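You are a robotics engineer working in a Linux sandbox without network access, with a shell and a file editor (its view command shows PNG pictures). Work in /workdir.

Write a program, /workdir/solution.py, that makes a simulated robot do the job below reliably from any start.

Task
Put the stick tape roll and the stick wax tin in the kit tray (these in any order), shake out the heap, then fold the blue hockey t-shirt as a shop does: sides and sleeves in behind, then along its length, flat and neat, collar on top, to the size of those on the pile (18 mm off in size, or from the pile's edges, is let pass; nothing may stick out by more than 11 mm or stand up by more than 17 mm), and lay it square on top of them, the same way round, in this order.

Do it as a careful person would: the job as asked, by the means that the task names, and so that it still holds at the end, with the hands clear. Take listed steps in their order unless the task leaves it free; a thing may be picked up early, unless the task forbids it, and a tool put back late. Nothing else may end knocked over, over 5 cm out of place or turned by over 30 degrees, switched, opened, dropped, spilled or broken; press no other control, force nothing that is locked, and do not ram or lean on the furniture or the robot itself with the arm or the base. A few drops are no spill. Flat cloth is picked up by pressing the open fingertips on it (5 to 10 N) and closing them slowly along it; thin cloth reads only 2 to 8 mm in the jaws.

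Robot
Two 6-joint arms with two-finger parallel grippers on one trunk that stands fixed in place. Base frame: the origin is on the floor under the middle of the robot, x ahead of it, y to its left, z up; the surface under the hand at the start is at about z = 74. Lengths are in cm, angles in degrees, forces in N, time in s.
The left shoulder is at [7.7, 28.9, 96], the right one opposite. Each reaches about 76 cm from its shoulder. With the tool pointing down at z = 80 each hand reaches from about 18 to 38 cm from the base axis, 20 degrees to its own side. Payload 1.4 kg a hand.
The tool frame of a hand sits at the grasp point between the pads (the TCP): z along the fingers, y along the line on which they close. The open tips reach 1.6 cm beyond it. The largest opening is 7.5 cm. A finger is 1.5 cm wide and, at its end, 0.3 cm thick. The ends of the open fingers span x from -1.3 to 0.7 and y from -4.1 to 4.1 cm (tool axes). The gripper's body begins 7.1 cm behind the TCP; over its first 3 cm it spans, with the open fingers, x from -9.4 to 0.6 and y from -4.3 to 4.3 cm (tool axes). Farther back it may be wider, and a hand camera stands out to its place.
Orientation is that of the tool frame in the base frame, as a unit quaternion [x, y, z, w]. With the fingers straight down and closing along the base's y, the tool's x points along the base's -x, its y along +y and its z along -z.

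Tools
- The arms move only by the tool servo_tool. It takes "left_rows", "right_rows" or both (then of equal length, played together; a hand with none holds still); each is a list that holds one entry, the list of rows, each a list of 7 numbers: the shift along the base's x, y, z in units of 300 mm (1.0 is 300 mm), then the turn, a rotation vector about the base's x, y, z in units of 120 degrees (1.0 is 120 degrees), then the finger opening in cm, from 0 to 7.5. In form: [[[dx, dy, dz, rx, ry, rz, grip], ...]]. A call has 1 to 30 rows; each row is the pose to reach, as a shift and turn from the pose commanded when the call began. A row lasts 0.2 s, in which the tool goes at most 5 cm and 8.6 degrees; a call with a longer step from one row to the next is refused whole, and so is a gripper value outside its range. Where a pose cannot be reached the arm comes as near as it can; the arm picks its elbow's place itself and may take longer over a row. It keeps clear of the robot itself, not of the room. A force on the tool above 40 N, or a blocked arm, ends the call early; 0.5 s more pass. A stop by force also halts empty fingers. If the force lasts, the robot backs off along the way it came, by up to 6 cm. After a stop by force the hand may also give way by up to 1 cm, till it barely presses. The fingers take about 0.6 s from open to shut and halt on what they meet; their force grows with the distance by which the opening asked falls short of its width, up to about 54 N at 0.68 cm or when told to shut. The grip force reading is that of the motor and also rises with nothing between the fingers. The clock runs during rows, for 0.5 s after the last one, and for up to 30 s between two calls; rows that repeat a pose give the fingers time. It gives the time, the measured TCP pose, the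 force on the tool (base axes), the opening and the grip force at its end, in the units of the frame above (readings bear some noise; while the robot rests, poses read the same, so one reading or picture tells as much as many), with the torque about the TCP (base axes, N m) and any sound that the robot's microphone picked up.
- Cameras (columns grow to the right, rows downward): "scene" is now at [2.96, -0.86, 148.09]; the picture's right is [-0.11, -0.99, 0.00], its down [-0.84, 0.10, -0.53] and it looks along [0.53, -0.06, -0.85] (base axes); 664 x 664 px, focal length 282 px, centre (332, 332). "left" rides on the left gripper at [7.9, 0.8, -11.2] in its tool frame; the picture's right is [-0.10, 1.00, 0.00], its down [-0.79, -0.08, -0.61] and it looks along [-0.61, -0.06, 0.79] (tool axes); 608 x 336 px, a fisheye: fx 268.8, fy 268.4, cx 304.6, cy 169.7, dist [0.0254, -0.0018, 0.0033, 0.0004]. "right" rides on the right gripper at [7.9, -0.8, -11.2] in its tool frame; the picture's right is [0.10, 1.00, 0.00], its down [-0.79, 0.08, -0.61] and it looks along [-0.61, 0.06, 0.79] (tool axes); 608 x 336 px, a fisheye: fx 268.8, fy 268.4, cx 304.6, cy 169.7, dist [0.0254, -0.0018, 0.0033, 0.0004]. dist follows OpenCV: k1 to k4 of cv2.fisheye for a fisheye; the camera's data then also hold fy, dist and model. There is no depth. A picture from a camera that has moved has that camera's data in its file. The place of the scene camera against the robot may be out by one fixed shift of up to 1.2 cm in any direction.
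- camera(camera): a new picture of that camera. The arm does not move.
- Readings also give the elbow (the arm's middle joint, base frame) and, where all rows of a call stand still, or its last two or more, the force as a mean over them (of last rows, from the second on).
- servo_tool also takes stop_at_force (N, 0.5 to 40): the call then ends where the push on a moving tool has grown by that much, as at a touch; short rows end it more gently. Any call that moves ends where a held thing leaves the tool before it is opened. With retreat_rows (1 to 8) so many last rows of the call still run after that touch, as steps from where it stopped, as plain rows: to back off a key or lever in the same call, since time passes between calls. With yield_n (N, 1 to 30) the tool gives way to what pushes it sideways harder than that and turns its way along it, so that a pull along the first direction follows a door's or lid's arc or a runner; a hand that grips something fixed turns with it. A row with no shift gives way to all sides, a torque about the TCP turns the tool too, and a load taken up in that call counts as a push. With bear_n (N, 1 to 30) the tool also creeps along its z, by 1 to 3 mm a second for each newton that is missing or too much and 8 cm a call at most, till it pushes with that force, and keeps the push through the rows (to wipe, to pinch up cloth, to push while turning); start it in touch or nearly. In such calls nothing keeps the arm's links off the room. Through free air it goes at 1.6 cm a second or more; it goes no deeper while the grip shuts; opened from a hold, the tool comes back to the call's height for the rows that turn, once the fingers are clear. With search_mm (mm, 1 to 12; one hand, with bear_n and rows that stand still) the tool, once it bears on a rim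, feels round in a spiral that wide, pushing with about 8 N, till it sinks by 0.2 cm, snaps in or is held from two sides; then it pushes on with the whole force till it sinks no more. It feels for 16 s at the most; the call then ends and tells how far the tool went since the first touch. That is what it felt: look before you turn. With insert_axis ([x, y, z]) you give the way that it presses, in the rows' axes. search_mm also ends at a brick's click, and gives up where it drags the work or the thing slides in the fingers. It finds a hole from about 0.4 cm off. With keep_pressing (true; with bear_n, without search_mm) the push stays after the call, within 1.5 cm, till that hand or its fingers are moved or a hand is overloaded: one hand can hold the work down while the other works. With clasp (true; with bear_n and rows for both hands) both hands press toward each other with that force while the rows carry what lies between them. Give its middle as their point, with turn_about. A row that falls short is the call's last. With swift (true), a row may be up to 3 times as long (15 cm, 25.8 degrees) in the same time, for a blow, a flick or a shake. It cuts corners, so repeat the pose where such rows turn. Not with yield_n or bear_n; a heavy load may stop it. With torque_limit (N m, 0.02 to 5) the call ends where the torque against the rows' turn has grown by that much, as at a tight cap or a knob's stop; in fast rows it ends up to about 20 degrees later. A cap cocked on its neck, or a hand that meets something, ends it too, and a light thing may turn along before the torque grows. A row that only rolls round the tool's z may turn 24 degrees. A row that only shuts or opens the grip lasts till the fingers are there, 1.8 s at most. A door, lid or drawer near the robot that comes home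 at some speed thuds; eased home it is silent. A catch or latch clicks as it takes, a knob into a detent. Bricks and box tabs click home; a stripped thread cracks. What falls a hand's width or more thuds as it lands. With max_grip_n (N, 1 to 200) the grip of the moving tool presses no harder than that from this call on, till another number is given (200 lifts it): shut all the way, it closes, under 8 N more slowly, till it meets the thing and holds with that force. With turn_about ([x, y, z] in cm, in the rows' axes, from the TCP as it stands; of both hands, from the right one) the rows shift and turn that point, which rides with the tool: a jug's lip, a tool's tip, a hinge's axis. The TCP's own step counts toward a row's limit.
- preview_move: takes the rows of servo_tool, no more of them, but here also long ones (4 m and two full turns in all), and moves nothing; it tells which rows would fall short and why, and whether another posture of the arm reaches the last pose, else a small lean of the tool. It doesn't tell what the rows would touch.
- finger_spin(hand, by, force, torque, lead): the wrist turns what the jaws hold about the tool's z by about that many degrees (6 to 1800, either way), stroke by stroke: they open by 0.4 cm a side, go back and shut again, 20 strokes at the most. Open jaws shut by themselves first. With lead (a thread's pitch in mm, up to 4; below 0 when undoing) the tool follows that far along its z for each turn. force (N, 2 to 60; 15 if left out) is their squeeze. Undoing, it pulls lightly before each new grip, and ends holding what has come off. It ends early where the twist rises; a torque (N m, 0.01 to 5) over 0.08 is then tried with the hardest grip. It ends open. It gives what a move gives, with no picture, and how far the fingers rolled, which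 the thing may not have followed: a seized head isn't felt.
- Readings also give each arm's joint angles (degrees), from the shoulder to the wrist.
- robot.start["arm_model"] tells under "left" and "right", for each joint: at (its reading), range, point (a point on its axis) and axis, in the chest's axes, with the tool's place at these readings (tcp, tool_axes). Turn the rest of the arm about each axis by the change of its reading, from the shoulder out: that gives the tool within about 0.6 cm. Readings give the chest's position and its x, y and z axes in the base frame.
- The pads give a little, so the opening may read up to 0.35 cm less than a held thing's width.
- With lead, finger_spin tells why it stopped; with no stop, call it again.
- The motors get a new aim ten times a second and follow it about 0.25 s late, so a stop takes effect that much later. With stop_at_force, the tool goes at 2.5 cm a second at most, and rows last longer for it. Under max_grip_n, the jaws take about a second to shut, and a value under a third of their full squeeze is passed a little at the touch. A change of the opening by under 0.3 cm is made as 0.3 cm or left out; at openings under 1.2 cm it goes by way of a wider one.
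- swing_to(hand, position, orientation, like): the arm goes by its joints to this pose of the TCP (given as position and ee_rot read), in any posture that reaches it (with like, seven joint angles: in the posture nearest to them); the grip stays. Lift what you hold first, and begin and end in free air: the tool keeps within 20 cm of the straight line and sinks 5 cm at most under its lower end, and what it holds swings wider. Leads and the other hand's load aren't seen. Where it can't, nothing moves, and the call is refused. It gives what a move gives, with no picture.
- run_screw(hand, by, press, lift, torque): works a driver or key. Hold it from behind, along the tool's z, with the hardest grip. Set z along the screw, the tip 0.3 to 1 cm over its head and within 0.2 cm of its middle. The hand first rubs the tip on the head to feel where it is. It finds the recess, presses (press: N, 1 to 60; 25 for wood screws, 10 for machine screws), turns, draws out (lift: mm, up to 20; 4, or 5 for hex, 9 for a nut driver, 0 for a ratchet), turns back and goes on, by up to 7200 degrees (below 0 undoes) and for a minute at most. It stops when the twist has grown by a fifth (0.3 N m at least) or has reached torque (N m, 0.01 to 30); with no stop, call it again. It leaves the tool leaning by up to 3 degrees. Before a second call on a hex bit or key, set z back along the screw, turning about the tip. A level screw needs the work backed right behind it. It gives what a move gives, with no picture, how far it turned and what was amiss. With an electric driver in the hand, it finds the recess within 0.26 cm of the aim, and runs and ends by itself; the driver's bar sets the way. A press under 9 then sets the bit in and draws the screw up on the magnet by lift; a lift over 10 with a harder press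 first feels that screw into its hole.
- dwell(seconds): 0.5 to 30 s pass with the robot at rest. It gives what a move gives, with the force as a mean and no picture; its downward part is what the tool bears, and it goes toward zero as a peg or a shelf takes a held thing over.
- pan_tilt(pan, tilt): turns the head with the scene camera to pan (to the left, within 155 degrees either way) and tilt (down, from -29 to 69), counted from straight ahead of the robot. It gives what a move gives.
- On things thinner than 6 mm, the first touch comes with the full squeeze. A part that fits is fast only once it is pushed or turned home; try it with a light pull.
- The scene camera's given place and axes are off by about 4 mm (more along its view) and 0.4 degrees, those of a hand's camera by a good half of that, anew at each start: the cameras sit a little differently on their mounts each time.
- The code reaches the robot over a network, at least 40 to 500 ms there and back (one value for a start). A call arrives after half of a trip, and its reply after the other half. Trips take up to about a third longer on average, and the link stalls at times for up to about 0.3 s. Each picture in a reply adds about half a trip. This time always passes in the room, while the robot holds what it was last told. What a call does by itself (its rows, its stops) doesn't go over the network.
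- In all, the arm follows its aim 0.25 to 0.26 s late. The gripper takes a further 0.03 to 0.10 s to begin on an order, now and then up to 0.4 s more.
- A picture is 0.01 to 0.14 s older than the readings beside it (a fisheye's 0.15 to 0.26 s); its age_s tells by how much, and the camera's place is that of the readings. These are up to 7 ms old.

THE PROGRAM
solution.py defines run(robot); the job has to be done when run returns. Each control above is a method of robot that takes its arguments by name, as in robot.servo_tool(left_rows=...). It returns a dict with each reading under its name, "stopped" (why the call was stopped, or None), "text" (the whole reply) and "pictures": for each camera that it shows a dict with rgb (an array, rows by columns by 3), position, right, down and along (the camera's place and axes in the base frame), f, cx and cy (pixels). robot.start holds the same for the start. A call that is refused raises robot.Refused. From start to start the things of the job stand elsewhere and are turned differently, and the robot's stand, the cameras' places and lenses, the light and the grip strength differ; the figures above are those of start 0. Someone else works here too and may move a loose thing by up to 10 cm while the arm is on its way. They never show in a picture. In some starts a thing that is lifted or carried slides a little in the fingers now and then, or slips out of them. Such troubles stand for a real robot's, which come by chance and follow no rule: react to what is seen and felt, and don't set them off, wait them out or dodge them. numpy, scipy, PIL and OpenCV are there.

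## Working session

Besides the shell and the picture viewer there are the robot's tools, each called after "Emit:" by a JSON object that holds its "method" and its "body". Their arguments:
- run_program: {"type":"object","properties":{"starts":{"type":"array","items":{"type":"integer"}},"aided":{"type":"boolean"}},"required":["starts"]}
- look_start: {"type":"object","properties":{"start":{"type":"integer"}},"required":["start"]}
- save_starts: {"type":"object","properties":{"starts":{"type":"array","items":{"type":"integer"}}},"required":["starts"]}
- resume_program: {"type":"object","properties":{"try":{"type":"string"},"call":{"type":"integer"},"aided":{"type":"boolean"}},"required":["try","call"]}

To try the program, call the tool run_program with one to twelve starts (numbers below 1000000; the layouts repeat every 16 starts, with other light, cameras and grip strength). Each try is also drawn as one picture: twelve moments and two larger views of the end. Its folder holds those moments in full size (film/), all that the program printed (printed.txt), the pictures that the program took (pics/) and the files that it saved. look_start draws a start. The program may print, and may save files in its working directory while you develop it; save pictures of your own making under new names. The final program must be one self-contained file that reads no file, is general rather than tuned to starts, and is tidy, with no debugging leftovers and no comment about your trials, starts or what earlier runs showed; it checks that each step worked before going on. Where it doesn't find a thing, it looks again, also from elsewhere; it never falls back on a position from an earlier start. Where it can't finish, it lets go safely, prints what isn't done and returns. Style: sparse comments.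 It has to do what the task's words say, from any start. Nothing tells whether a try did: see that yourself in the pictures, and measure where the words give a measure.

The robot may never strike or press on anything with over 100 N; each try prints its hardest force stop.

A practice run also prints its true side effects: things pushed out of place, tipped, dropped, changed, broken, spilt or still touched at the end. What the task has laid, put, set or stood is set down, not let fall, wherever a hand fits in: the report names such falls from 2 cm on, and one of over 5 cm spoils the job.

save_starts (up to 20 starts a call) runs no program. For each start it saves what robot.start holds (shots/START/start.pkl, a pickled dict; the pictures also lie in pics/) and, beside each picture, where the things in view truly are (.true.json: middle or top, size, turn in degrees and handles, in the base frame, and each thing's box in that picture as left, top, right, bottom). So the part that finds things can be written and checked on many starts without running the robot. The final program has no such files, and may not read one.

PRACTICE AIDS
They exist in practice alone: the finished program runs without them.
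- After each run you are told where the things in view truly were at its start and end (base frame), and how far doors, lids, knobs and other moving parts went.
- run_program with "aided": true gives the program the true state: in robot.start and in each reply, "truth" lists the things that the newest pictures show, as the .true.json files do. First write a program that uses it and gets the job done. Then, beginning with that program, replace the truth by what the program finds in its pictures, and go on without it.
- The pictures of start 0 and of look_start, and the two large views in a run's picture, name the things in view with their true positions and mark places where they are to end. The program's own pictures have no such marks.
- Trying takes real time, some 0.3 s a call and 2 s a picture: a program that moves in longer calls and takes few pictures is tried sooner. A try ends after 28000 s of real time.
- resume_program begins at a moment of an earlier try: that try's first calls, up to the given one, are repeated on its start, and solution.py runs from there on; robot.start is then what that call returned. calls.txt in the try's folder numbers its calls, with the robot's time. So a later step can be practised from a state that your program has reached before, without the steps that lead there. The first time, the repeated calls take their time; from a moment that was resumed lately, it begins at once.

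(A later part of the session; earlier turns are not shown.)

```bash
cd /workdir; wc -l dev/*.py; cat dev/mk.sh; cat dev/lib.py
```

```text
    24 dev/all.py
    84 dev/common.py
   103 dev/dbg.py
    32 dev/e1.py
     6 dev/e2.py
    30 dev/e3.py
    46 dev/e4.py
   212 dev/e5.py
   243 dev/e6.py
    23 dev/e7.py
    20 dev/e8.py
    19 dev/e9.py
    15 dev/fin.py
    29 dev/fin2.py
    30 dev/fitcol.py
    31 dev/fitcol2.py
    17 dev/fitcol3.py
    25 dev/fitcol4.py
    37 dev/fitcol5.py
    16 dev/fitcol6.py
   256 dev/fold.py
   192 dev/heap.py
   388 dev/lib.py
    80 dev/main.py
     2 dev/matplotlib_free.py
   138 dev/mock.py
   165 dev/moves.py
     6 dev/o1.py
     3 dev/o2.py
    42 dev/probe.py
    15 dev/probe2.py
    36 dev/probe_old.py
    19 dev/show.py
     3 dev/sub.py
    10 dev/t2.py
    13 dev/t_things.py
     6 dev/t_vis.py
   247 dev/things.py
   104 dev/tow.py
    18 dev/util.py
    10 dev/v1.py
     7 dev/v2.py
   399 dev/vis.py
  3201 total
#!/bin/bash
cd /workdir/dev; cat lib.py vis.py things.py moves.py fold.py heap.py tow.py dbg.py main.py "$@" > ../solution.py; python3 -c "import ast;ast.parse(open('../solution.py').read())"
"""Stows the tape roll and the wax tin, opens out and folds the t-shirt, and lays it on the pile."""
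import math
import numpy as np
import cv2
from scipy.optimize import least_squares
from scipy.spatial.transform import Rotation as Rot

SIDE = {'left': 1, 'right': -1}
OTHER = {'left': 'right', 'right': 'left'}
TABLE = 74.0
TIP = 1.6
UP = np.array([0.0, 0.0, 1.0])


class Trouble(Exception):
    """A step did not go as planned; the caller looks again."""


# ---------------------------------------------------------------- geometry

def norm(v):
    return np.linalg.norm(v, axis=-1)


def unit(v):
    v = np.asarray(v, float)
    return v / max(norm(v), 1e-9)


def rot(axis, deg):
    return Rot.from_rotvec(unit(axis) * math.radians(deg)).as_matrix()


def heading(v):
    return math.degrees(math.atan2(v[1], v[0]))


def dirv(deg):
    return np.stack([np.cos(np.radians(deg)), np.sin(np.radians(deg))], -1)


def wrap(a, period=360.0):
    return (a + period / 2) % period - period / 2


def beyond(value, limit):
    return np.maximum(value - limit, 0)


def xyz(p, z):
    p = np.asarray(p, float)
    return np.concatenate([p[..., :2], np.broadcast_to(np.asarray(z, float), p.shape[:-1])[..., None]], -1)


def through(points, step=4.0, n=None):
    """Evenly spaced points along a polyline, without its first."""
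    points = np.array(points, float)
    s = np.r_[0, np.cumsum(norm(np.diff(points, axis=0)))]
    n = n or max(1, math.ceil(s[-1] / step))
    return np.stack([np.interp(np.arange(1, n + 1) / n * s[-1], s, c) for c in points.T], 1)


def climb(score, start, spread, levels=5):
    q, step = np.array(start, float), np.array(spread, float)
    best = score(q)
    for _ in range(levels):
        for _ in range(12):
            before = best
            for move in np.concatenate([np.diag(step), -np.diag(step)]):
                value = score(q + move)
                if value > best:
                    q, best = q + move, value
            if best == before:
                break
        step /= 2
    return q, best


class Frame:
    """Axes on the table: a runs along the heading yaw, b to the left of it."""

    def __init__(self, origin, yaw):
        self.o, self.yaw, self.u, self.v = np.array(origin, float)[:2], yaw, dirv(yaw), dirv(yaw + 90)

    def __call__(self, a, b, height=None):
        p = self.o + np.multiply.outer(a, self.u) + np.multiply.outer(b, self.v)
        return p if height is None else xyz(p, TABLE + height)

    def local(self, p):
        d = np.asarray(p)[..., :2] - self.o
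        return np.stack([d @ self.u, d @ self.v], -1)


# ---------------------------------------------------------------- the arms' build

LIMITS = np.array([[-110, 110], [-88, 118], [2, 162], [-88, 88], [2, 178], [-118, 118]], float)
CAMERA = np.array([7.9, 0.0, -11.2])
GIRTH = np.array([6.0, 5.8, 4.6, 4.3, 4.5, 7.3, 4.0, 2.5, 2.0, 2.0, 9.2])


def base_of(hand):
    return np.array([6.0, 30.0 * SIDE[hand]])


def radial(hand, p):
    return heading(np.asarray(p)[:2] - base_of(hand))


def stretch_to(hand, p):
    return norm(np.asarray(p)[..., :2] - base_of(hand))


def tool(yaw, pitch=0.0):
    """Fingers down, facing yaw and closing across it; pitch leans the tips forward."""
    return rot(UP, yaw) @ rot([0, 1, 0], -pitch) @ np.diag([-1.0, 1.0, -1.0])


def yaw_of(R):
    """The heading that the tool would face if it were stood upright."""
    upright = rot(np.cross(R[:, 2], -UP), math.degrees(math.acos(np.clip(-R[2, 2], -1, 1)))) @ R
    return heading(-upright[:2, 0])


def ik(hand, p, R):
    """Joint angles, and by how much the arm could stretch farther."""
    wrist = np.asarray(p, float) - 4.4 * R[:, 0] - 16.7 * R[:, 2]
    turn = radial(hand, wrist)
    u, n = xyz(dirv(turn), 0), xyz(dirv(turn + 90), 0)
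    side = float(np.clip(R[:, 2] @ n, -1, 1))
    d = unit(R[:, 2] - side * n)
    pitch = (math.degrees(math.atan2(d @ u, d[2])) + 60) % 360 - 60
    fore = wrist - 7.35 * d - xyz(base_of(hand), 96)
    r, h = fore @ u - 2.0, fore[2]
    bend = math.acos(np.clip((r * r + h * h - 26.4 ** 2 - 25.22 ** 2) / (2 * 26.4 * 25.22), -1, 1))
    shoulder = math.degrees(math.atan2(r, h) - math.atan2(25.22 * math.sin(bend), 26.4 + 25.22 * math.cos(bend)))
    elbow = math.degrees(bend) + 13.76
    x0 = np.cross(n, d)
    roll = math.degrees(math.atan2(np.cross(x0, R[:, 0]) @ R[:, 2], x0 @ R[:, 0]))
    q = np.array([turn, shoulder, elbow, pitch - shoulder - elbow, 90 + math.degrees(math.asin(side)), roll])
    return q, 51.62 - math.hypot(r, h)


def chain(hand, q):
    """Shoulder, elbow, the two wrist joints, the TCP and the tool's axes."""
    u, n = xyz(dirv(q[0]), 0), xyz(dirv(q[0] + 90), 0)
    upper, fore, d = (math.sin(a) * u + math.cos(a) * UP for a in np.radians([q[1], q[1] + q[2] - 13.76, q[1:4].sum()]))
    joints = np.cumsum([xyz(base_of(hand), 96) + 2 * u, 26.4 * upper, 25.22 * fore, 7.35 * d], 0)
    z = math.sin(math.radians(q[4])) * d - math.cos(math.radians(q[4])) * n
    x = rot(z, q[5]) @ np.cross(n, d)
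    return joints, joints[3] + 16.7 * z + 4.4 * x, np.stack([x, np.cross(z, x), z], 1)


def skeleton(hand, p, R):
    """Centres of the balls, of radius GIRTH, that stand for the arm."""
    q = ik(hand, p, R)[0]
    shoulder, elbow, wrist, roll = chain(hand, q)[0]
    bracket = wrist - 24.5 * rot(xyz(dirv(q[0] + 90), 0), q[1] + q[2]) @ UP
    gripper = p + np.array([[-4.4, 0, -10], [-2.2, 0, -4.5], [0, 0, 0], CAMERA]) @ R.T
    return np.array([shoulder, elbow, (bracket + wrist) / 2, (bracket + 3 * wrist) / 4, wrist, roll, *gripper, bracket])


def gap_between(left, right):
    a, b = skeleton('left', *left[:2]), skeleton('right', *right[:2])
    return float((norm(a[:, None] - b) - GIRTH[:, None] - GIRTH).min())


def margin(hand, p, R):
    """Room left to the joints' ends and to the trunk, in degrees (a centimetre counts as four)."""
    q, slack = ik(hand, p, R)
    wrist, camera = np.abs(p + np.array([[-4.4, 0, -16.7], CAMERA]) @ R.T)
    trunk = min(norm(np.maximum(point - box, 0)) - radius for point, box, radius in
                ((wrist, (16.5, 41, 99), 7.5), (camera, (9, 36, 100), 2.5), (camera, (16.5, 14, 86), 3.5)))
    return min(4 * slack, 4 * trunk, float(np.minimum(q - LIMITS[:, 0], LIMITS[:, 1] - q).min()))


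def tip_pose(hand, tip, R, need=4.0):
    """The tool with its fingertips at tip, leaned for reach or off the trunk by as little as it takes."""
    axis, best = xyz(dirv(radial(hand, tip) - 90), 0), (-1e9, None)
    for off_trunk in range(0, 41, 5) if tip[0] < 34 else (0,):
        for lean in range(0, 96, 2) if stretch_to(hand, tip) > 33 else sorted(range(-40, 70, 2), key=abs):
            R2 = rot([0, 1, 0], off_trunk) @ rot(axis, lean) @ R
            pose = (tip - TIP * R2[:, 2], R2)
            room = margin(hand, *pose)
            if room >= need:
                return pose
            best = max(best, (room, pose), key=lambda b: b[0])
    return best[1]


def facing_within(hand, p, yaw):
    return tool(radial(hand, p) + np.clip(wrap(yaw - radial(hand, p)), -105, 105))


def leaned(hand, p, R, need=3.0):
    return tip_pose(hand, p + TIP * R[:, 2], R, need)[1]


def turn_between(Ra, Rb):
    return Rot.from_matrix(Rb @ Ra.T).as_rotvec()


def blend(a, b, t):
    return (a[0] + (b[0] - a[0]) * t, Rot.from_rotvec(turn_between(a[1], b[1]) * t).as_matrix() @ a[1],
            a[2] + (b[2] - a[2]) * t)


def steps_needed(a, b, step=4.8, turn=8.3):
    return max(1, math.ceil(norm(b[0] - a[0]) / step), math.ceil(np.degrees(norm(turn_between(a[1], b[1]))) / turn))


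def giving_way(hand, p, R, angle):
    """The pose leaned about the fingertips, with the wrist toward the hand's own side."""
    return tip_pose(hand, p + TIP * R[:, 2], rot([1, 0, 0], -SIDE[hand] * angle) @ R, 1.0) if angle > 0 else (p, R)


def kept_apart(rows):
    """Leans both tools wherever the arms would meet."""
    def leaning(i, angle):
        return {h: (*giving_way(h, *rows[h][i][:2], angle), rows[h][i][2]) for h in SIDE}

    n = len(rows['left'])
    need = np.array([next((a for a in range(0, 36, 4) if gap_between(**leaning(i, a)) > 2.2), 36) for i in range(n)])
    need = (need - 5 * np.abs(np.arange(n)[:, None] - np.arange(n))).max(1)
    fixed = [leaning(i, need[i]) for i in range(n)]
    return {h: [f[h] for f in fixed] for h in SIDE}


# ---------------------------------------------------------------- moving

class Arms:
    """Keeps the commanded poses. A row is (TCP, tool axes, opening) in the base frame."""

    def __init__(self, robot):
        self.robot, self.last = robot, robot.start
        self.cmd = {h: self.pose(h) for h in SIDE}
        self.grip = {h: min(7.5, round(self.width(h), 1)) for h in SIDE}
        self.unsure = {h: True for h in SIDE}
        self.offset = {h: np.zeros(2) for h in SIDE}
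        self.floor = {h: 0.3 for h in SIDE}
        self.white = {}
        self.edge, self.end = BOX[0], BOX[3]
        self.tray = self.tray_home = self.pile = None

    def pose(self, hand):
        return np.array(self.last[hand + '_position'], float), Rot.from_quat(self.last[hand + '_ee_rot']).as_matrix()

    def pos(self, hand):
        return self.pose(hand)[0]

    def width(self, hand):
        return self.last[hand + '_width']

    def now(self, hand):
        return (*self.cmd[hand], self.grip[hand])

    def tip(self, hand):
        return self.cmd[hand][0] + TIP * self.cmd[hand][1][:, 2]

    def felt_tip(self, hand):
        p, R = self.pose(hand)
        return p + TIP * R[:, 2]

    def play(self, rows, **options):
        """Plays rows (hand -> list) and tells whether they ran to their end."""
        n = max(len(r) for r in rows.values())
        rows = {h: [self.now(h)] + r + r[-1:] * (n - len(r)) for h, r in rows.items()}
        k = 3 if options.get('swift') else 1
        fine = {h: [] for h in rows}
        for i in range(n):
            m = max(steps_needed(r[i], r[i + 1], 4.8 * k, 8.3 * k) for r in rows.values())
            for h, r in rows.items():
                fine[h] += [blend(r[i], r[i + 1], (j + 1) / m) for j in range(m)]
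        total = len(fine[h])
        for i in range(0, total, 30):
            args = {h + '_rows': [[[*((p - self.cmd[h][0]) / 30).tolist(),
                                    *(np.degrees(turn_between(self.cmd[h][1], R)) / 120).tolist(),
                                    float(np.clip(g, 0, 7.5))] for p, R, g in r[i:i + 30]]] for h, r in fine.items()}
            self.last = self.robot.servo_tool(**args, **options)
            cut = bool(self.last['stopped']) or any('out of reach' in key for key in self.last)
            if cut: log('   !', self.last['stopped'], [(k, self.last[k]) for k in self.last if 'out of reach' in k])  # DEV
            for h, r in fine.items():
                p, R, self.grip[h] = r[i:i + 30][-1]
                self.cmd[h] = (np.array(p, float), R)
                if cut:
                    self.cmd[h], self.unsure[h] = self.pose(h), True
                elif 'bear_n' in options:
                    self.cmd[h], self.unsure[h] = (self.pos(h), R), True
                elif self.unsure[h] and i + 30 >= total and p[2] > TABLE + 6:
                    self.cmd[h], self.unsure[h] = self.pose(h), False
            if cut:
                return False
        return True

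    def line(self, hand, p=None, R=None, grip=None, n=1, step=4.5, start=None):
        a = start or self.now(hand)
        b = (a[0] if p is None else np.asarray(p, float), a[1] if R is None else R, a[2] if grip is None else grip)
        n = max(n, steps_needed(a, b, step))
        return [(*blend(a, b, (i + 1) / n)[:2], b[2]) for i in range(n)]

    def move(self, hand, p=None, R=None, grip=None, n=1, **options):
        return self.play({hand: self.line(hand, p, R, grip, n)}, **options)

    def swing(self, hand, start, p, R, grip):
        """Rows that go round the arm's base, by way of its joint angles."""
        qa, qb = ik(hand, *start[:2])[0], ik(hand, p, R)[0]
        ea, eb = start[0] - chain(hand, qa)[1], p - chain(hand, qb)[1]
        way = []
        for t in np.arange(1, 60) / 60:
            _, at, axes = chain(hand, qa + (qb - qa) * t)
            at = at + ea * (1 - t) + eb * t
            way.append((xyz(at, max(at[2], min(start[0][2], p[2]))), axes, grip))
        way.append((p, R, grip))
        rows = [start]
        for a, b in zip(way, way[1:]):
            if steps_needed(rows[-1], b) > 1:
                rows.append(a)
        return [(at, leaned(hand, at, axes, 1.0), grip) for at, axes, _ in rows[1:]] + way[-1:]

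    def route(self, hand, p, R, grip=None, clear=TABLE + 11):
        """Up, across at a safe height, and down to the pose."""
        rows = [self.now(hand)]
        p0, R0, grip0 = rows[0]
        if p0[2] < clear - 1:
            rows += self.line(hand, xyz(p0, clear), leaned(hand, xyz(p0, clear), R0))
        over = xyz(p, max(p[2], clear))
        rows += self.swing(hand, rows[-1], over, leaned(hand, over, R) if p[2] < clear else R, grip0 if grip is None else grip)
        if p[2] < clear:
            rows += self.line(hand, p, R, start=rows[-1], step=3.5)
        return rows[1:]

    def together(self, ways):
        """Plays the hands' rows, holding one back for as long as it takes to keep the arms apart."""
        def delayed(rows):
            late = {h: [self.now(h)] * max(rows * SIDE[h], 0) + ways[h] for h in SIDE}
            n = max(map(len, late.values()))
            return {h: way + way[-1:] * (n - len(way)) for h, way in late.items()}

        def worth(rows):
            return min(3.0, *map(gap_between, *delayed(rows).values())) - 0.01 * abs(rows)

        return self.play(delayed(max(range(-20, 21, 4), key=worth)) if len(ways) == 2 else ways)

    def travel(self, goals, clear=TABLE + 11):
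        if not self.together({h: self.route(h, *goal, clear=clear) for h, goal in goals.items()}):
            raise Trouble('an arm did not get there')

    def aside(self, hand, angle=50):
        return xyz(base_of(hand) + 29 * dirv(angle * SIDE[hand]), 94), tool(angle * SIDE[hand])

    def park(self, *hands, angle=50):
        away = [h for h in hands or SIDE if norm(self.cmd[h][0] - self.aside(h, angle)[0]) > 3]
        if away:
            self.together({h: self.route(h, *self.aside(h, angle)) for h in away})

    def trace(self, hand, tips, R=None):
        """Rows that take the fingertips through tips while the tool turns evenly to R."""
        R0 = self.cmd[hand][1]
        R = tool(yaw_of(R0)) if R is None else R
        here, there = radial(hand, self.cmd[hand][0]), radial(hand, tips[-1])
        yaws = [here + wrap(yaw_of(R0) - here), there + wrap(yaw_of(R) - there)]
        leans = [turn_between(tool(yaw), axes) for yaw, axes in zip(yaws, (R0, R))]
        rows = []
        for t, tip in zip(np.arange(1, len(tips) + 1) / len(tips), tips):
            lean = Rot.from_rotvec(leans[0] * (1 - t) + leans[1] * t).as_matrix()
            rows.append((*tip_pose(hand, np.asarray(tip, float), lean @ tool(yaws[0] * (1 - t) + yaws[1] * t)), self.grip[hand]))
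        return rows

    def glide(self, paths, step=3.5, **options):
        """paths: hand -> (way points of the fingertips, tool axes at the end or None for upright)."""
        ways = {h: [self.tip(h), *points] for h, (points, _) in paths.items()}
        n = max(len(through(way, step)) for way in ways.values())
        rows = {h: self.trace(h, through(ways[h], n=n), R) for h, (_, R) in paths.items()}
        return self.play(kept_apart(rows) if len(rows) == 2 else rows, **options)

    def picture(self, camera):
        reply = self.robot.camera(camera=camera)
        self.truth, self.pic = reply.get('truth'), (camera, reply['pictures'][camera])  # DEV
        return reply['pictures'][camera]

    def scene(self):
        view = View(self.picture('scene'), arms={h: self.pose(h) for h in SIDE}, white=self.white.get('scene'))
        self.white['scene'] = view.white
        return view

    def close_up(self, hand):
        view = View(self.picture(hand), fingers=(*self.pose(hand), self.width(hand)), white=self.white.get(hand))
        self.white[hand] = view.white
        return view
```

```bash
cd /workdir; cat dev/vis.py
```

```text
# ---------------------------------------------------------------- seeing

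RES = 0.25
BOX = (8.0, 100.0, -110.0, 60.0)
GRID = np.stack(np.broadcast_arrays(np.arange(BOX[1], BOX[0], -RES)[:, None], np.arange(BOX[3], BOX[2], -RES)[None, :]), -1)
RING = dirv(np.arange(0, 360, 15))
FINGER = ((1.7, (-1.4, 0.6), (-0.25, 0.5)), (-4.5, (-5.5, 0.7), (-0.3, 2.2)), (-7.1, (-7.0, 0.7), (-0.3, 2.2)))


def to_cell(p):
    p = np.asarray(p, float)
    return np.stack([(BOX[3] - p[..., 1]) / RES, (BOX[1] - p[..., 0]) / RES], -1)


def to_base(c):
    c = np.asarray(c, float)
    return np.stack([BOX[1] - c[..., 1] * RES, BOX[3] - c[..., 0] * RES], -1)


def sample(img, uv, border=0):
    uv = np.asarray(uv, np.float32)
    flat = uv.reshape(-1, uv.shape[-2], 2)
    out = cv2.remap(img.astype(np.float32), flat[..., 0].copy(), flat[..., 1].copy(), cv2.INTER_LINEAR, borderValue=border)
    return out.reshape(uv.shape[:-1] + img.shape[2:])


def disc(r):
    return cv2.getStructuringElement(cv2.MORPH_ELLIPSE, (2 * r + 1, 2 * r + 1))


def grown(mask, r):
    return (cv2.dilate if r > 0 else cv2.erode)(mask.astype(np.uint8), disc(abs(r))) > 0


def closed(mask, r):
    return grown(grown(mask, r), -r)


def opened(mask, r):
    return grown(grown(mask, -r), r)


def blobs(mask):
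    n, labels, stats, _ = cv2.connectedComponentsWithStats(mask.astype(np.uint8))
    return [labels == i for i in sorted(range(1, n), key=lambda i: -stats[i, 4])[:12]]


def contours(mask):
    return cv2.findContours(mask.astype(np.uint8), cv2.RETR_EXTERNAL, cv2.CHAIN_APPROX_NONE)[0]


def filled(mask):
    return cv2.drawContours(np.zeros(mask.shape, np.uint8), contours(mask), -1, 1, -1) > 0


def area(mask):
    return float(mask.sum()) * RES ** 2


def outside_by(mask):
    """Distance of each cell from the mask's outline in cm, below 0 within it."""
    far = [cv2.distanceTransform(m.astype(np.uint8), cv2.DIST_L2, 5) for m in (~mask, mask)]
    return (far[0] - far[1] + mask - 0.5) * RES


class View:
    """A picture, its colours taken relative to the table's and sorted into the things of the job."""

    def __init__(self, pic, arms=None, fingers=None, white=None):
        self.pic = pic
        img = cv2.GaussianBlur(pic['rgb'].astype(np.float32), (0, 0), 0.7)
        hidden = self.behind_fingers(*fingers) if fingers else self.behind_arms(arms or {})
        top = sample(img * ~hidden[..., None], self.pixel(xyz(GRID[60:280:4, ::4], TABLE))).reshape(-1, 3)
        pale = top[(top.min(1) > 0.62 * top.max(1)) & (top.max(1) > 70)]
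        if len(pale) > 60:
            white = np.median(pale[pale.sum(1) >= np.percentile(pale.sum(1), 40)], axis=0)
        self.white = np.full(3, 180.0) if white is None else white
        self.colour = img / self.white.astype(np.float32)
        r, g, b = np.moveaxis(self.colour, -1, 0)
        hi, lo = self.colour.max(-1), self.colour.min(-1)
        self.masks = {
            'blue': (b > 1.5 * r + 0.02) & (b > 1.27 * g),
            'teal': (g > 1.08 * r + 0.06) & (b < 1.2 * g) & (b > 0.7 * g) & ~hidden,
            'yellow': (b < 0.55 * g) & (g > 0.62 * r) & (r > 0.45),
            'red': (r > 1.7 * g + 0.03) & (r > 1.7 * b),
            'dark': (hi < 0.45) & (b < 1.35 * r + 0.02) & (r < 1.7 * g + 0.03) & ~hidden,
            'pale': (lo > 0.55) & (lo > 0.78 * hi) & ~hidden,
            'seen': ~hidden}

    def pixel(self, P):
        pic = self.pic
        x, y, z = ((np.asarray(P, float) - pic['position']) @ pic[axis] for axis in ('right', 'down', 'along'))
        scale = 1 / np.maximum(z, 1.0)
        if pic.get('model') == 'fisheye':
            r = np.maximum(np.hypot(x, y), 1e-9)
            t = np.arctan2(r, z)
            scale = t * (1 + sum(k * t ** (2 * i + 2) for i, k in enumerate(pic['dist']))) / r
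        return np.stack([pic['cx'] + pic['f'] * x * scale, pic['cy'] + pic.get('fy', pic['f']) * y * scale], -1) - 0.5

    def covered(self, corners):
        out = np.zeros(self.pic['rgb'].shape[:2], np.uint8)
        return cv2.fillConvexPoly(out, cv2.convexHull(np.round(self.pixel(corners)).astype(np.int32)), 1) > 0

    def behind_arms(self, arms):
        out = np.zeros(self.pic['rgb'].shape[:2], bool)
        for hand, pose in arms.items():
            balls = []
            for centre, r in zip(skeleton(hand, *pose), np.minimum(GIRTH, 5.0) + 1.0):
                across = unit(np.cross(centre - self.pic['position'], self.pic['down']))
                balls.append(centre + r * RING @ [across, unit(np.cross(centre - self.pic['position'], across))])
            for i, j in ((0, 1), (1, 4), (10, 4), (4, 5), (5, 6), (6, 8), (6, 9)):
                out |= self.covered(np.concatenate([balls[i], balls[j]]))
        return out

    def behind_fingers(self, p, R, opening):
        body = [(x, y, z) for x, z in ((-9.4, -6.8), (0.8, -6.8), (0.8, -12.0)) for y in np.linspace(-5, 5, 7)]
        out = self.covered(p + np.array(body) @ R.T)
        for s in (-1, 1):
            finger = [(x, s * (opening / 2 + t), z) for z, xs, ts in FINGER for x in xs for t in ts]
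            out |= self.covered(p + np.array(finger) @ R.T)
        v, u = np.indices(out.shape)
        return out | (np.hypot(u - self.pic['cx'], v - self.pic['cy']) > 1.08 * self.pic['f'])

    def plan(self, name, z=TABLE):
        """A mask seen from above, for things at the height z."""
        return sample(self.masks[name], self.pixel(xyz(GRID, z))) > 0.5

    def cloth(self, height=0.6):
        parts = blobs(opened(self.plan('blue', TABLE + height), 1))
        if not parts or area(parts[0]) < 30:
            raise Trouble('the blue t-shirt is not in view')
        return filled(parts[0])

    def fit_solid(self, inside, shape, start, spread, outside=None):
        """Moves a convex solid, shape(parameters) -> corners, till its silhouette covers the inside pixels best."""
        gain = inside.astype(np.float32) - (self.masks['pale'] & ~inside if outside is None else outside)

        def silhouette(q):
            return cv2.convexHull(self.pixel(shape(q)).astype(np.float32))[:, 0]

        def score(q):
            hull = silhouette(q)
            lo = np.clip(np.floor(hull.min(0)).astype(int) - 1, 0, gain.shape[::-1])
            hi = np.clip(np.ceil(hull.max(0)).astype(int) + 2, 0, gain.shape[::-1])
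            if min(hi - lo) < 2:
                return -1e9
            m = np.zeros((hi - lo)[::-1] * 3, np.uint8)
            cv2.fillConvexPoly(m, np.round(((hull - lo) * 3 + 1) * 16).astype(np.int32), 255, shift=4)
            m = cv2.resize(m, None, fx=1 / 3, fy=1 / 3, interpolation=cv2.INTER_AREA)
            return float((m * gain[lo[1]:hi[1], lo[0]:hi[0]]).sum()) / 255

        q, best = climb(score, start, spread)
        return q, best / max(cv2.contourArea(silhouette(q)), 1.0)


ROUND = {'tape roll': ('dark', 5.7), 'wax tin': ('teal', 5.0)}
ROUND_TOP = TABLE + 2.5
TRAY = (18.0, 13.0)
PILE = (23.4, 20.4)
PILE_TOP = 4.1


def box_corners(F, size, heights):
    return np.array([F(a * size[0] / 2, b * size[1] / 2, h) for a in (-1, 1) for b in (-1, 1) for h in heights])


def distance_to_box(F, size, p):
    d = np.abs(F.local(p)) - np.array(size) / 2
    return norm(np.maximum(d, 0)) + np.minimum(d.max(-1), 0)


def find_round(view, name, where):
    colour, size = ROUND[name]
    heights = (ROUND_TOP - 0.8 if colour == 'teal' else TABLE, ROUND_TOP)
    mask = view.plan(colour, ROUND_TOP - 0.6) & where

    def solid(q, extra=0.0):
        return np.concatenate([xyz(q + RING * (size / 2 + extra), z) for z in heights])

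    found = []
    for m in blobs(opened(filled(closed(mask, 4)), 2)):
        if 0.3 < area(m) / (math.pi * size ** 2 / 4) < 4:
            inside = filled(closed(view.masks[colour] & view.covered(solid(GRID[m].mean(0), 3.0)), 3))
            q, cover = view.fit_solid(inside, solid, GRID[m].mean(0), (0.5, 0.5))
            around = inside[view.covered(solid(q, 2.0)) & ~view.covered(solid(q, 0.8))]
            found.append((cover - around.sum() / max(len(around), 1), tuple(q)))
    return np.array(max(found)[1]) if found and max(found)[0] > 0.45 else None


def find_tray(view, where, near=None):
    mask = view.plan('yellow', TABLE + 2) & where
    if near is not None:
        mask &= norm(GRID - near.o) < 24
    parts = [m for m in blobs(mask) if area(m) > 4]
    if sum(map(area, parts)) < 50:
        return None
    c = np.concatenate([GRID[m] for m in parts if norm(GRID[m].mean(0) - GRID[parts[0]].mean(0)) < 16]).mean(0)
    starts = [(*c, a) for a in range(0, 180, 30)] if near is None else [(*near.o, near.yaw), (*c, near.yaw)]
    fits = [view.fit_solid(view.masks['yellow'], lambda q: box_corners(Frame(q, q[2]), TRAY, (0, 3.5)), s, (1.5, 1.5, 8))
            for s in starts]
    q = max(fits, key=lambda f: f[1])[0]
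    return Frame(q, q[2])


def find_pile(view):
    """The middle of the top t-shirt, heading toward its collar: the print is widest at that end."""
    parts = blobs(opened(view.plan('red', TABLE + PILE_TOP), 2))
    if not parts or area(filled(parts[0])) < 300:
        return None
    top = filled(parts[0])
    corners = cv2.boxPoints(cv2.minAreaRect(GRID[top].astype(np.float32)))
    axes = [Frame(GRID[top].mean(0), heading(corners[1] - corners[0]) + k) for k in (0, 90, 180, 270)]
    motif = GRID[grown(top, -6) & ~view.plan('red', TABLE + PILE_TOP)]
    if len(motif) < 50:
        return None

    def widening(F):
        a, b = F.local(motif).T
        return np.corrcoef(a, np.abs(b - b.mean()))[0, 1] + a.mean() / 5

    F = max(axes, key=widening)
    inside = filled(view.masks['red'] & view.covered(box_corners(F, (30, 30), (0, PILE_TOP))))
    q, _ = view.fit_solid(inside, lambda q: box_corners(Frame(q, q[2]), PILE, (PILE_TOP - 1.5, PILE_TOP - 0.4)),
                          (*F.o, F.yaw), (0.6, 0.6, 3))
    return Frame(q, wrap(q[2]))


def find_table(view):
    """x just within the table's front edge, and y of its left end."""
    top, x, y = view.plan('pale') | view.plan('blue'), GRID[:, 0, 0], GRID[0, :, 1]
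    edge = x[np.argmax((top[:, np.abs(y + 7) < 20].mean(1) < 0.3) & (x < 40))] + 1.0
    return float(edge), float(y[np.argmax(top[(x > edge + 2) & (x < 80)].mean(0) > 0.4)])


HALF_SHIRT = np.array([(0, 18.25), (29.3, 18.2), (28, 21.8), (38.6, 27.4), (45.2, 14.8), (49.7, 5.7)])
SHIRT = np.concatenate([HALF_SHIRT, [(48.4, 0)], HALF_SHIRT[::-1] * [1, -1]])
MIDDLE = 24.8


def drawn(polygon):
    cells = np.round(to_cell(polygon) * 16).astype(np.int32)
    return cv2.fillPoly(np.zeros(GRID.shape[:2], np.uint8), [cells], 1, shift=4) > 0


def outline_fit(mask, rim, starts, seen=True, stay=0.0):
    """Lays the points rim, given in a frame, on the mask's outline. Returns that frame and their mean distance."""
    field, middle = np.where(seen, outside_by(mask), 0.4), rim.mean(0)
    starts = [np.array([*F(*middle), F.yaw]) for F in starts]

    def misfit(q):
        return np.abs(sample(field, to_cell(Frame(q, q[2])(*(rim - middle).T)), 9)).mean()

    first = min(starts, key=misfit)
    q, _ = climb(lambda q: -misfit(q) - stay * norm((q - first) * [1, 1, 0.2]) ** 2, first, (1, 1, 4))
    return Frame(Frame(q, q[2])(*-middle), q[2]), float(misfit(q))


def fit_shirt(mask, folded=0, near=None, seen=True):
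    """The frame at the middle of the hem, heading toward the collar, and the misfit.

    folded names the side that is turned in: 1 for the left, -1 for the right."""
    rim, centre = through([*SHIRT, SHIRT[0]], 1.0), GRID[mask].mean(0)
    yaws = range(-180, 180, 10) if near is None else near + np.arange(-20, 21, 5)
    return outline_fit(mask, rim[folded * rim[:, 1] < 7], [Frame(Frame(centre, a)(-MIDDLE, 4 * folded), a) for a in yaws], seen)


def fit_part(mask, F, near):
    """The t-shirt's frame as the stretch of its outline round the point near has it."""
    rim = through([*SHIRT, SHIRT[0]], 0.7)
    return outline_fit(mask, rim[norm(rim - near) < 10], [F], stay=0.01)[0]


def corners_of(mask):
    """Where the outline juts out, the sharpest first."""
    rim = max(contours(mask), key=len)[:, 0]
    share = cv2.GaussianBlur(mask.astype(np.float32), (0, 0), 1.8 / RES)[rim[:, 1], rim[:, 0]]
    rim, found = to_base(rim), []
    for i in np.argsort(share):
        if share[i] < 0.44 and share[i] <= share[norm(rim - rim[i]) < 2].min() and all(norm(rim[i] - p) > 3 for p in found):
            found.append(rim[i])
    return found


def inward_at(mask, p):
    return unit(GRID[mask & (norm(GRID - p) < 5)].mean(0) - p)


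def print_area(view, mask, height=0.6):
    return area(grown(mask, -3) & ~view.plan('blue', TABLE + height) & view.plan('seen', TABLE + height))


def oblong(points, yaw):
    """The frame at the middle of the near end, the length, and the two sides' offsets at nine stations."""
    for _ in range(3):
        F = Frame(points.mean(0), yaw)
        a, b = F.local(points).T
        lo, hi = np.percentile(a, [1, 99])
        stations = lo + (hi - lo) * np.linspace(0.1, 0.9, 9)
        sides = np.array([np.percentile(b[np.argsort(np.abs(a - t))[:300]], [0, 100]) for t in stations])
        slope, mid = np.polyfit(stations, sides.mean(1), 1)
        yaw += math.degrees(math.atan(slope))
    lanes = mid + np.linspace(-0.4, 0.4, 9) * np.median(np.diff(sides))
    lo, hi = np.median([np.percentile(a[np.argsort(np.abs(b - t))[:400]], [0, 100]) for t in lanes], 0)
    return Frame(F(lo, mid), yaw), hi - lo, sides - mid


def cloth_ends(view, starts, way, height, far):
    """How far the cloth goes from each start along the direction way; nan where its outline is not in view."""
    out = np.arange(-4, far, 0.1)
    uv = view.pixel(xyz(starts[:, None] + out[:, None] * way, TABLE + height))
    blue, seen = (sample(view.masks[name], uv) > 0.5 for name in ('blue', 'seen'))
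    ends = len(out) - np.argmax(blue[:, ::-1], 1)
    return np.array([out[i] if 5 < i < len(out) - 6 and row[i - 3:i + 6].all() else np.nan for i, row in zip(ends, seen)])


def middling(values, least=2):
    values = values[~np.isnan(values)]
    return float(np.median(values)) if len(values) >= least else None


def fit_packet(view, guess, size, ground):
    """The middle of the folded t-shirt, which lies over the heights ground(points)."""
    rim = through(np.array([(1, 1), (1, -1), (-1, -1), (-1, 1), (1, 1)]) * np.array(size) / 2, 3.0)

    def solid(q):
        points = Frame(q, q[2])(*rim.T)
        return np.concatenate([xyz(points, TABLE + ground(points) + h) for h in (0.7, 2.4)])

    inside = filled(view.masks['blue'])
    q, cover = max((view.fit_solid(inside, solid, (*guess.o, guess.yaw + d), (1.5, 1.5, 5), ~inside & view.masks['seen'])
                    for d in (-12, 0, 12)), key=lambda f: f[1])
    return Frame(q, q[2]), cover


def shift_of_outline(view, mask, at, guess, height):
    """How far the hand's camera sees the cloth's outline near at from where the mask has it, and the misfit."""
    blue = view.plan('blue', TABLE + height)
    rim = GRID[blue & ~grown(blue, -1) & grown(view.plan('seen', TABLE + height), -2) & grown(opened(~blue, 3), 2)]
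    rim = rim[norm(rim - at - guess) < 13]
    if len(rim) < 20:
        return guess, 9.0
    field, weight = outside_by(mask), np.exp(-norm(rim - at - guess) ** 2 / 60)

    def misfit(q):
        moved = Frame(at, q[2])(*((rim - at - q[:2]) * (1 + q[3])).T)
        return float(np.minimum(np.abs(sample(field, to_cell(moved), 9) + RES / 2), 1.5) @ weight / weight.sum())

    def score(q):
        return -misfit(q) - 0.01 * norm(q[:2] - guess) ** 2 - 0.003 * q[2] ** 2 - 10 * q[3] ** 2

    q, _ = max((climb(score, (*(guess + d), 0, 0), (0.5, 0.5, 2, 0.03), 4) for d in (0, *RING[::4] * 1.6)), key=lambda f: f[1])
    return q[:2], misfit(q)


CORNERS = SHIRT[[0, 3, -4, -1]]


def fit_halves(mask, seen, left, right):
    """Explains the outline of the t-shirt that lies doubled along the line between two hands.

    Returns the misfit, the two held points of the t-shirt, and for each of its corners the place and how far it lies clear."""
    line, rim, field = Frame(left, heading(right - left)), through([*SHIRT, SHIRT[0]], 1.5), outside_by(mask)
    span = norm(right - left)
    outline = to_base(max(contours(mask), key=len)[::6, 0])
    outline = outline[(line.local(outline)[:, 1] > 5) & (sample(grown(seen, -4), to_cell(outline)) > 0.5)]

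    def laid(points, held, slack):
        t, h = Frame(held[0], heading(held[1] - held[0])).local(points).T
        length = norm(held[1] - held[0])
        return line(t + (span - length) / 2 + slack[2], np.maximum(np.abs(h) - np.where(h > 0, *slack[:2]), 0)), h

    def misfit(held, slack):
        points = laid(rim, held, slack)[0]
        stray = np.clip(sample(field, to_cell(points)), 0, 6) * (sample(seen, to_cell(points)) > 0.5)
        return float(2 * stray.mean() + np.minimum(norm(outline[:, None] - points).min(1), 6).mean())

    def refined(held, slack):
        def cost(q):
            return (misfit(q[:4].reshape(2, 2), q[4:]) + 0.02 * norm(q[:4] - held.ravel()) ** 2
                    + 0.01 * norm(q[4:] - [5, 5, 0]) ** 2)

        q, score = climb(lambda q: -cost(q), [*held.ravel(), *slack], [1] * 7, 2)
        return -score, q[:4].reshape(2, 2), q[4:]

    if len(outline) < 12:
        return 9.0, None, []
    pairs = [np.array([p, q]) for p in rim[rim[:, 1] >= 0] for q in rim if 0 < norm(p - q) - span < 7]
    tried = sorted(((held, (lost, lost, 0)) for held in pairs for lost in (3.5, 7)), key=lambda o: misfit(*o))
    cost, held, slack = min((refined(*o) for o in tried[:12]), key=lambda f: f[0], default=(9.0, None, None))
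    if held is None:
        return cost, None, []
    points, sides = laid(rim, held, slack)
    corners = []
    for p, h in zip(*laid(CORNERS, held, slack)):
        other = filled(drawn(points[sides * h < 0])) if (sides * h < 0).sum() > 2 else np.zeros_like(mask)
        corners.append((p, min(float(sample(outside_by(other), to_cell(p[None]))[0]), line.local(p)[1] - 3)))
    return cost, held, corners
```

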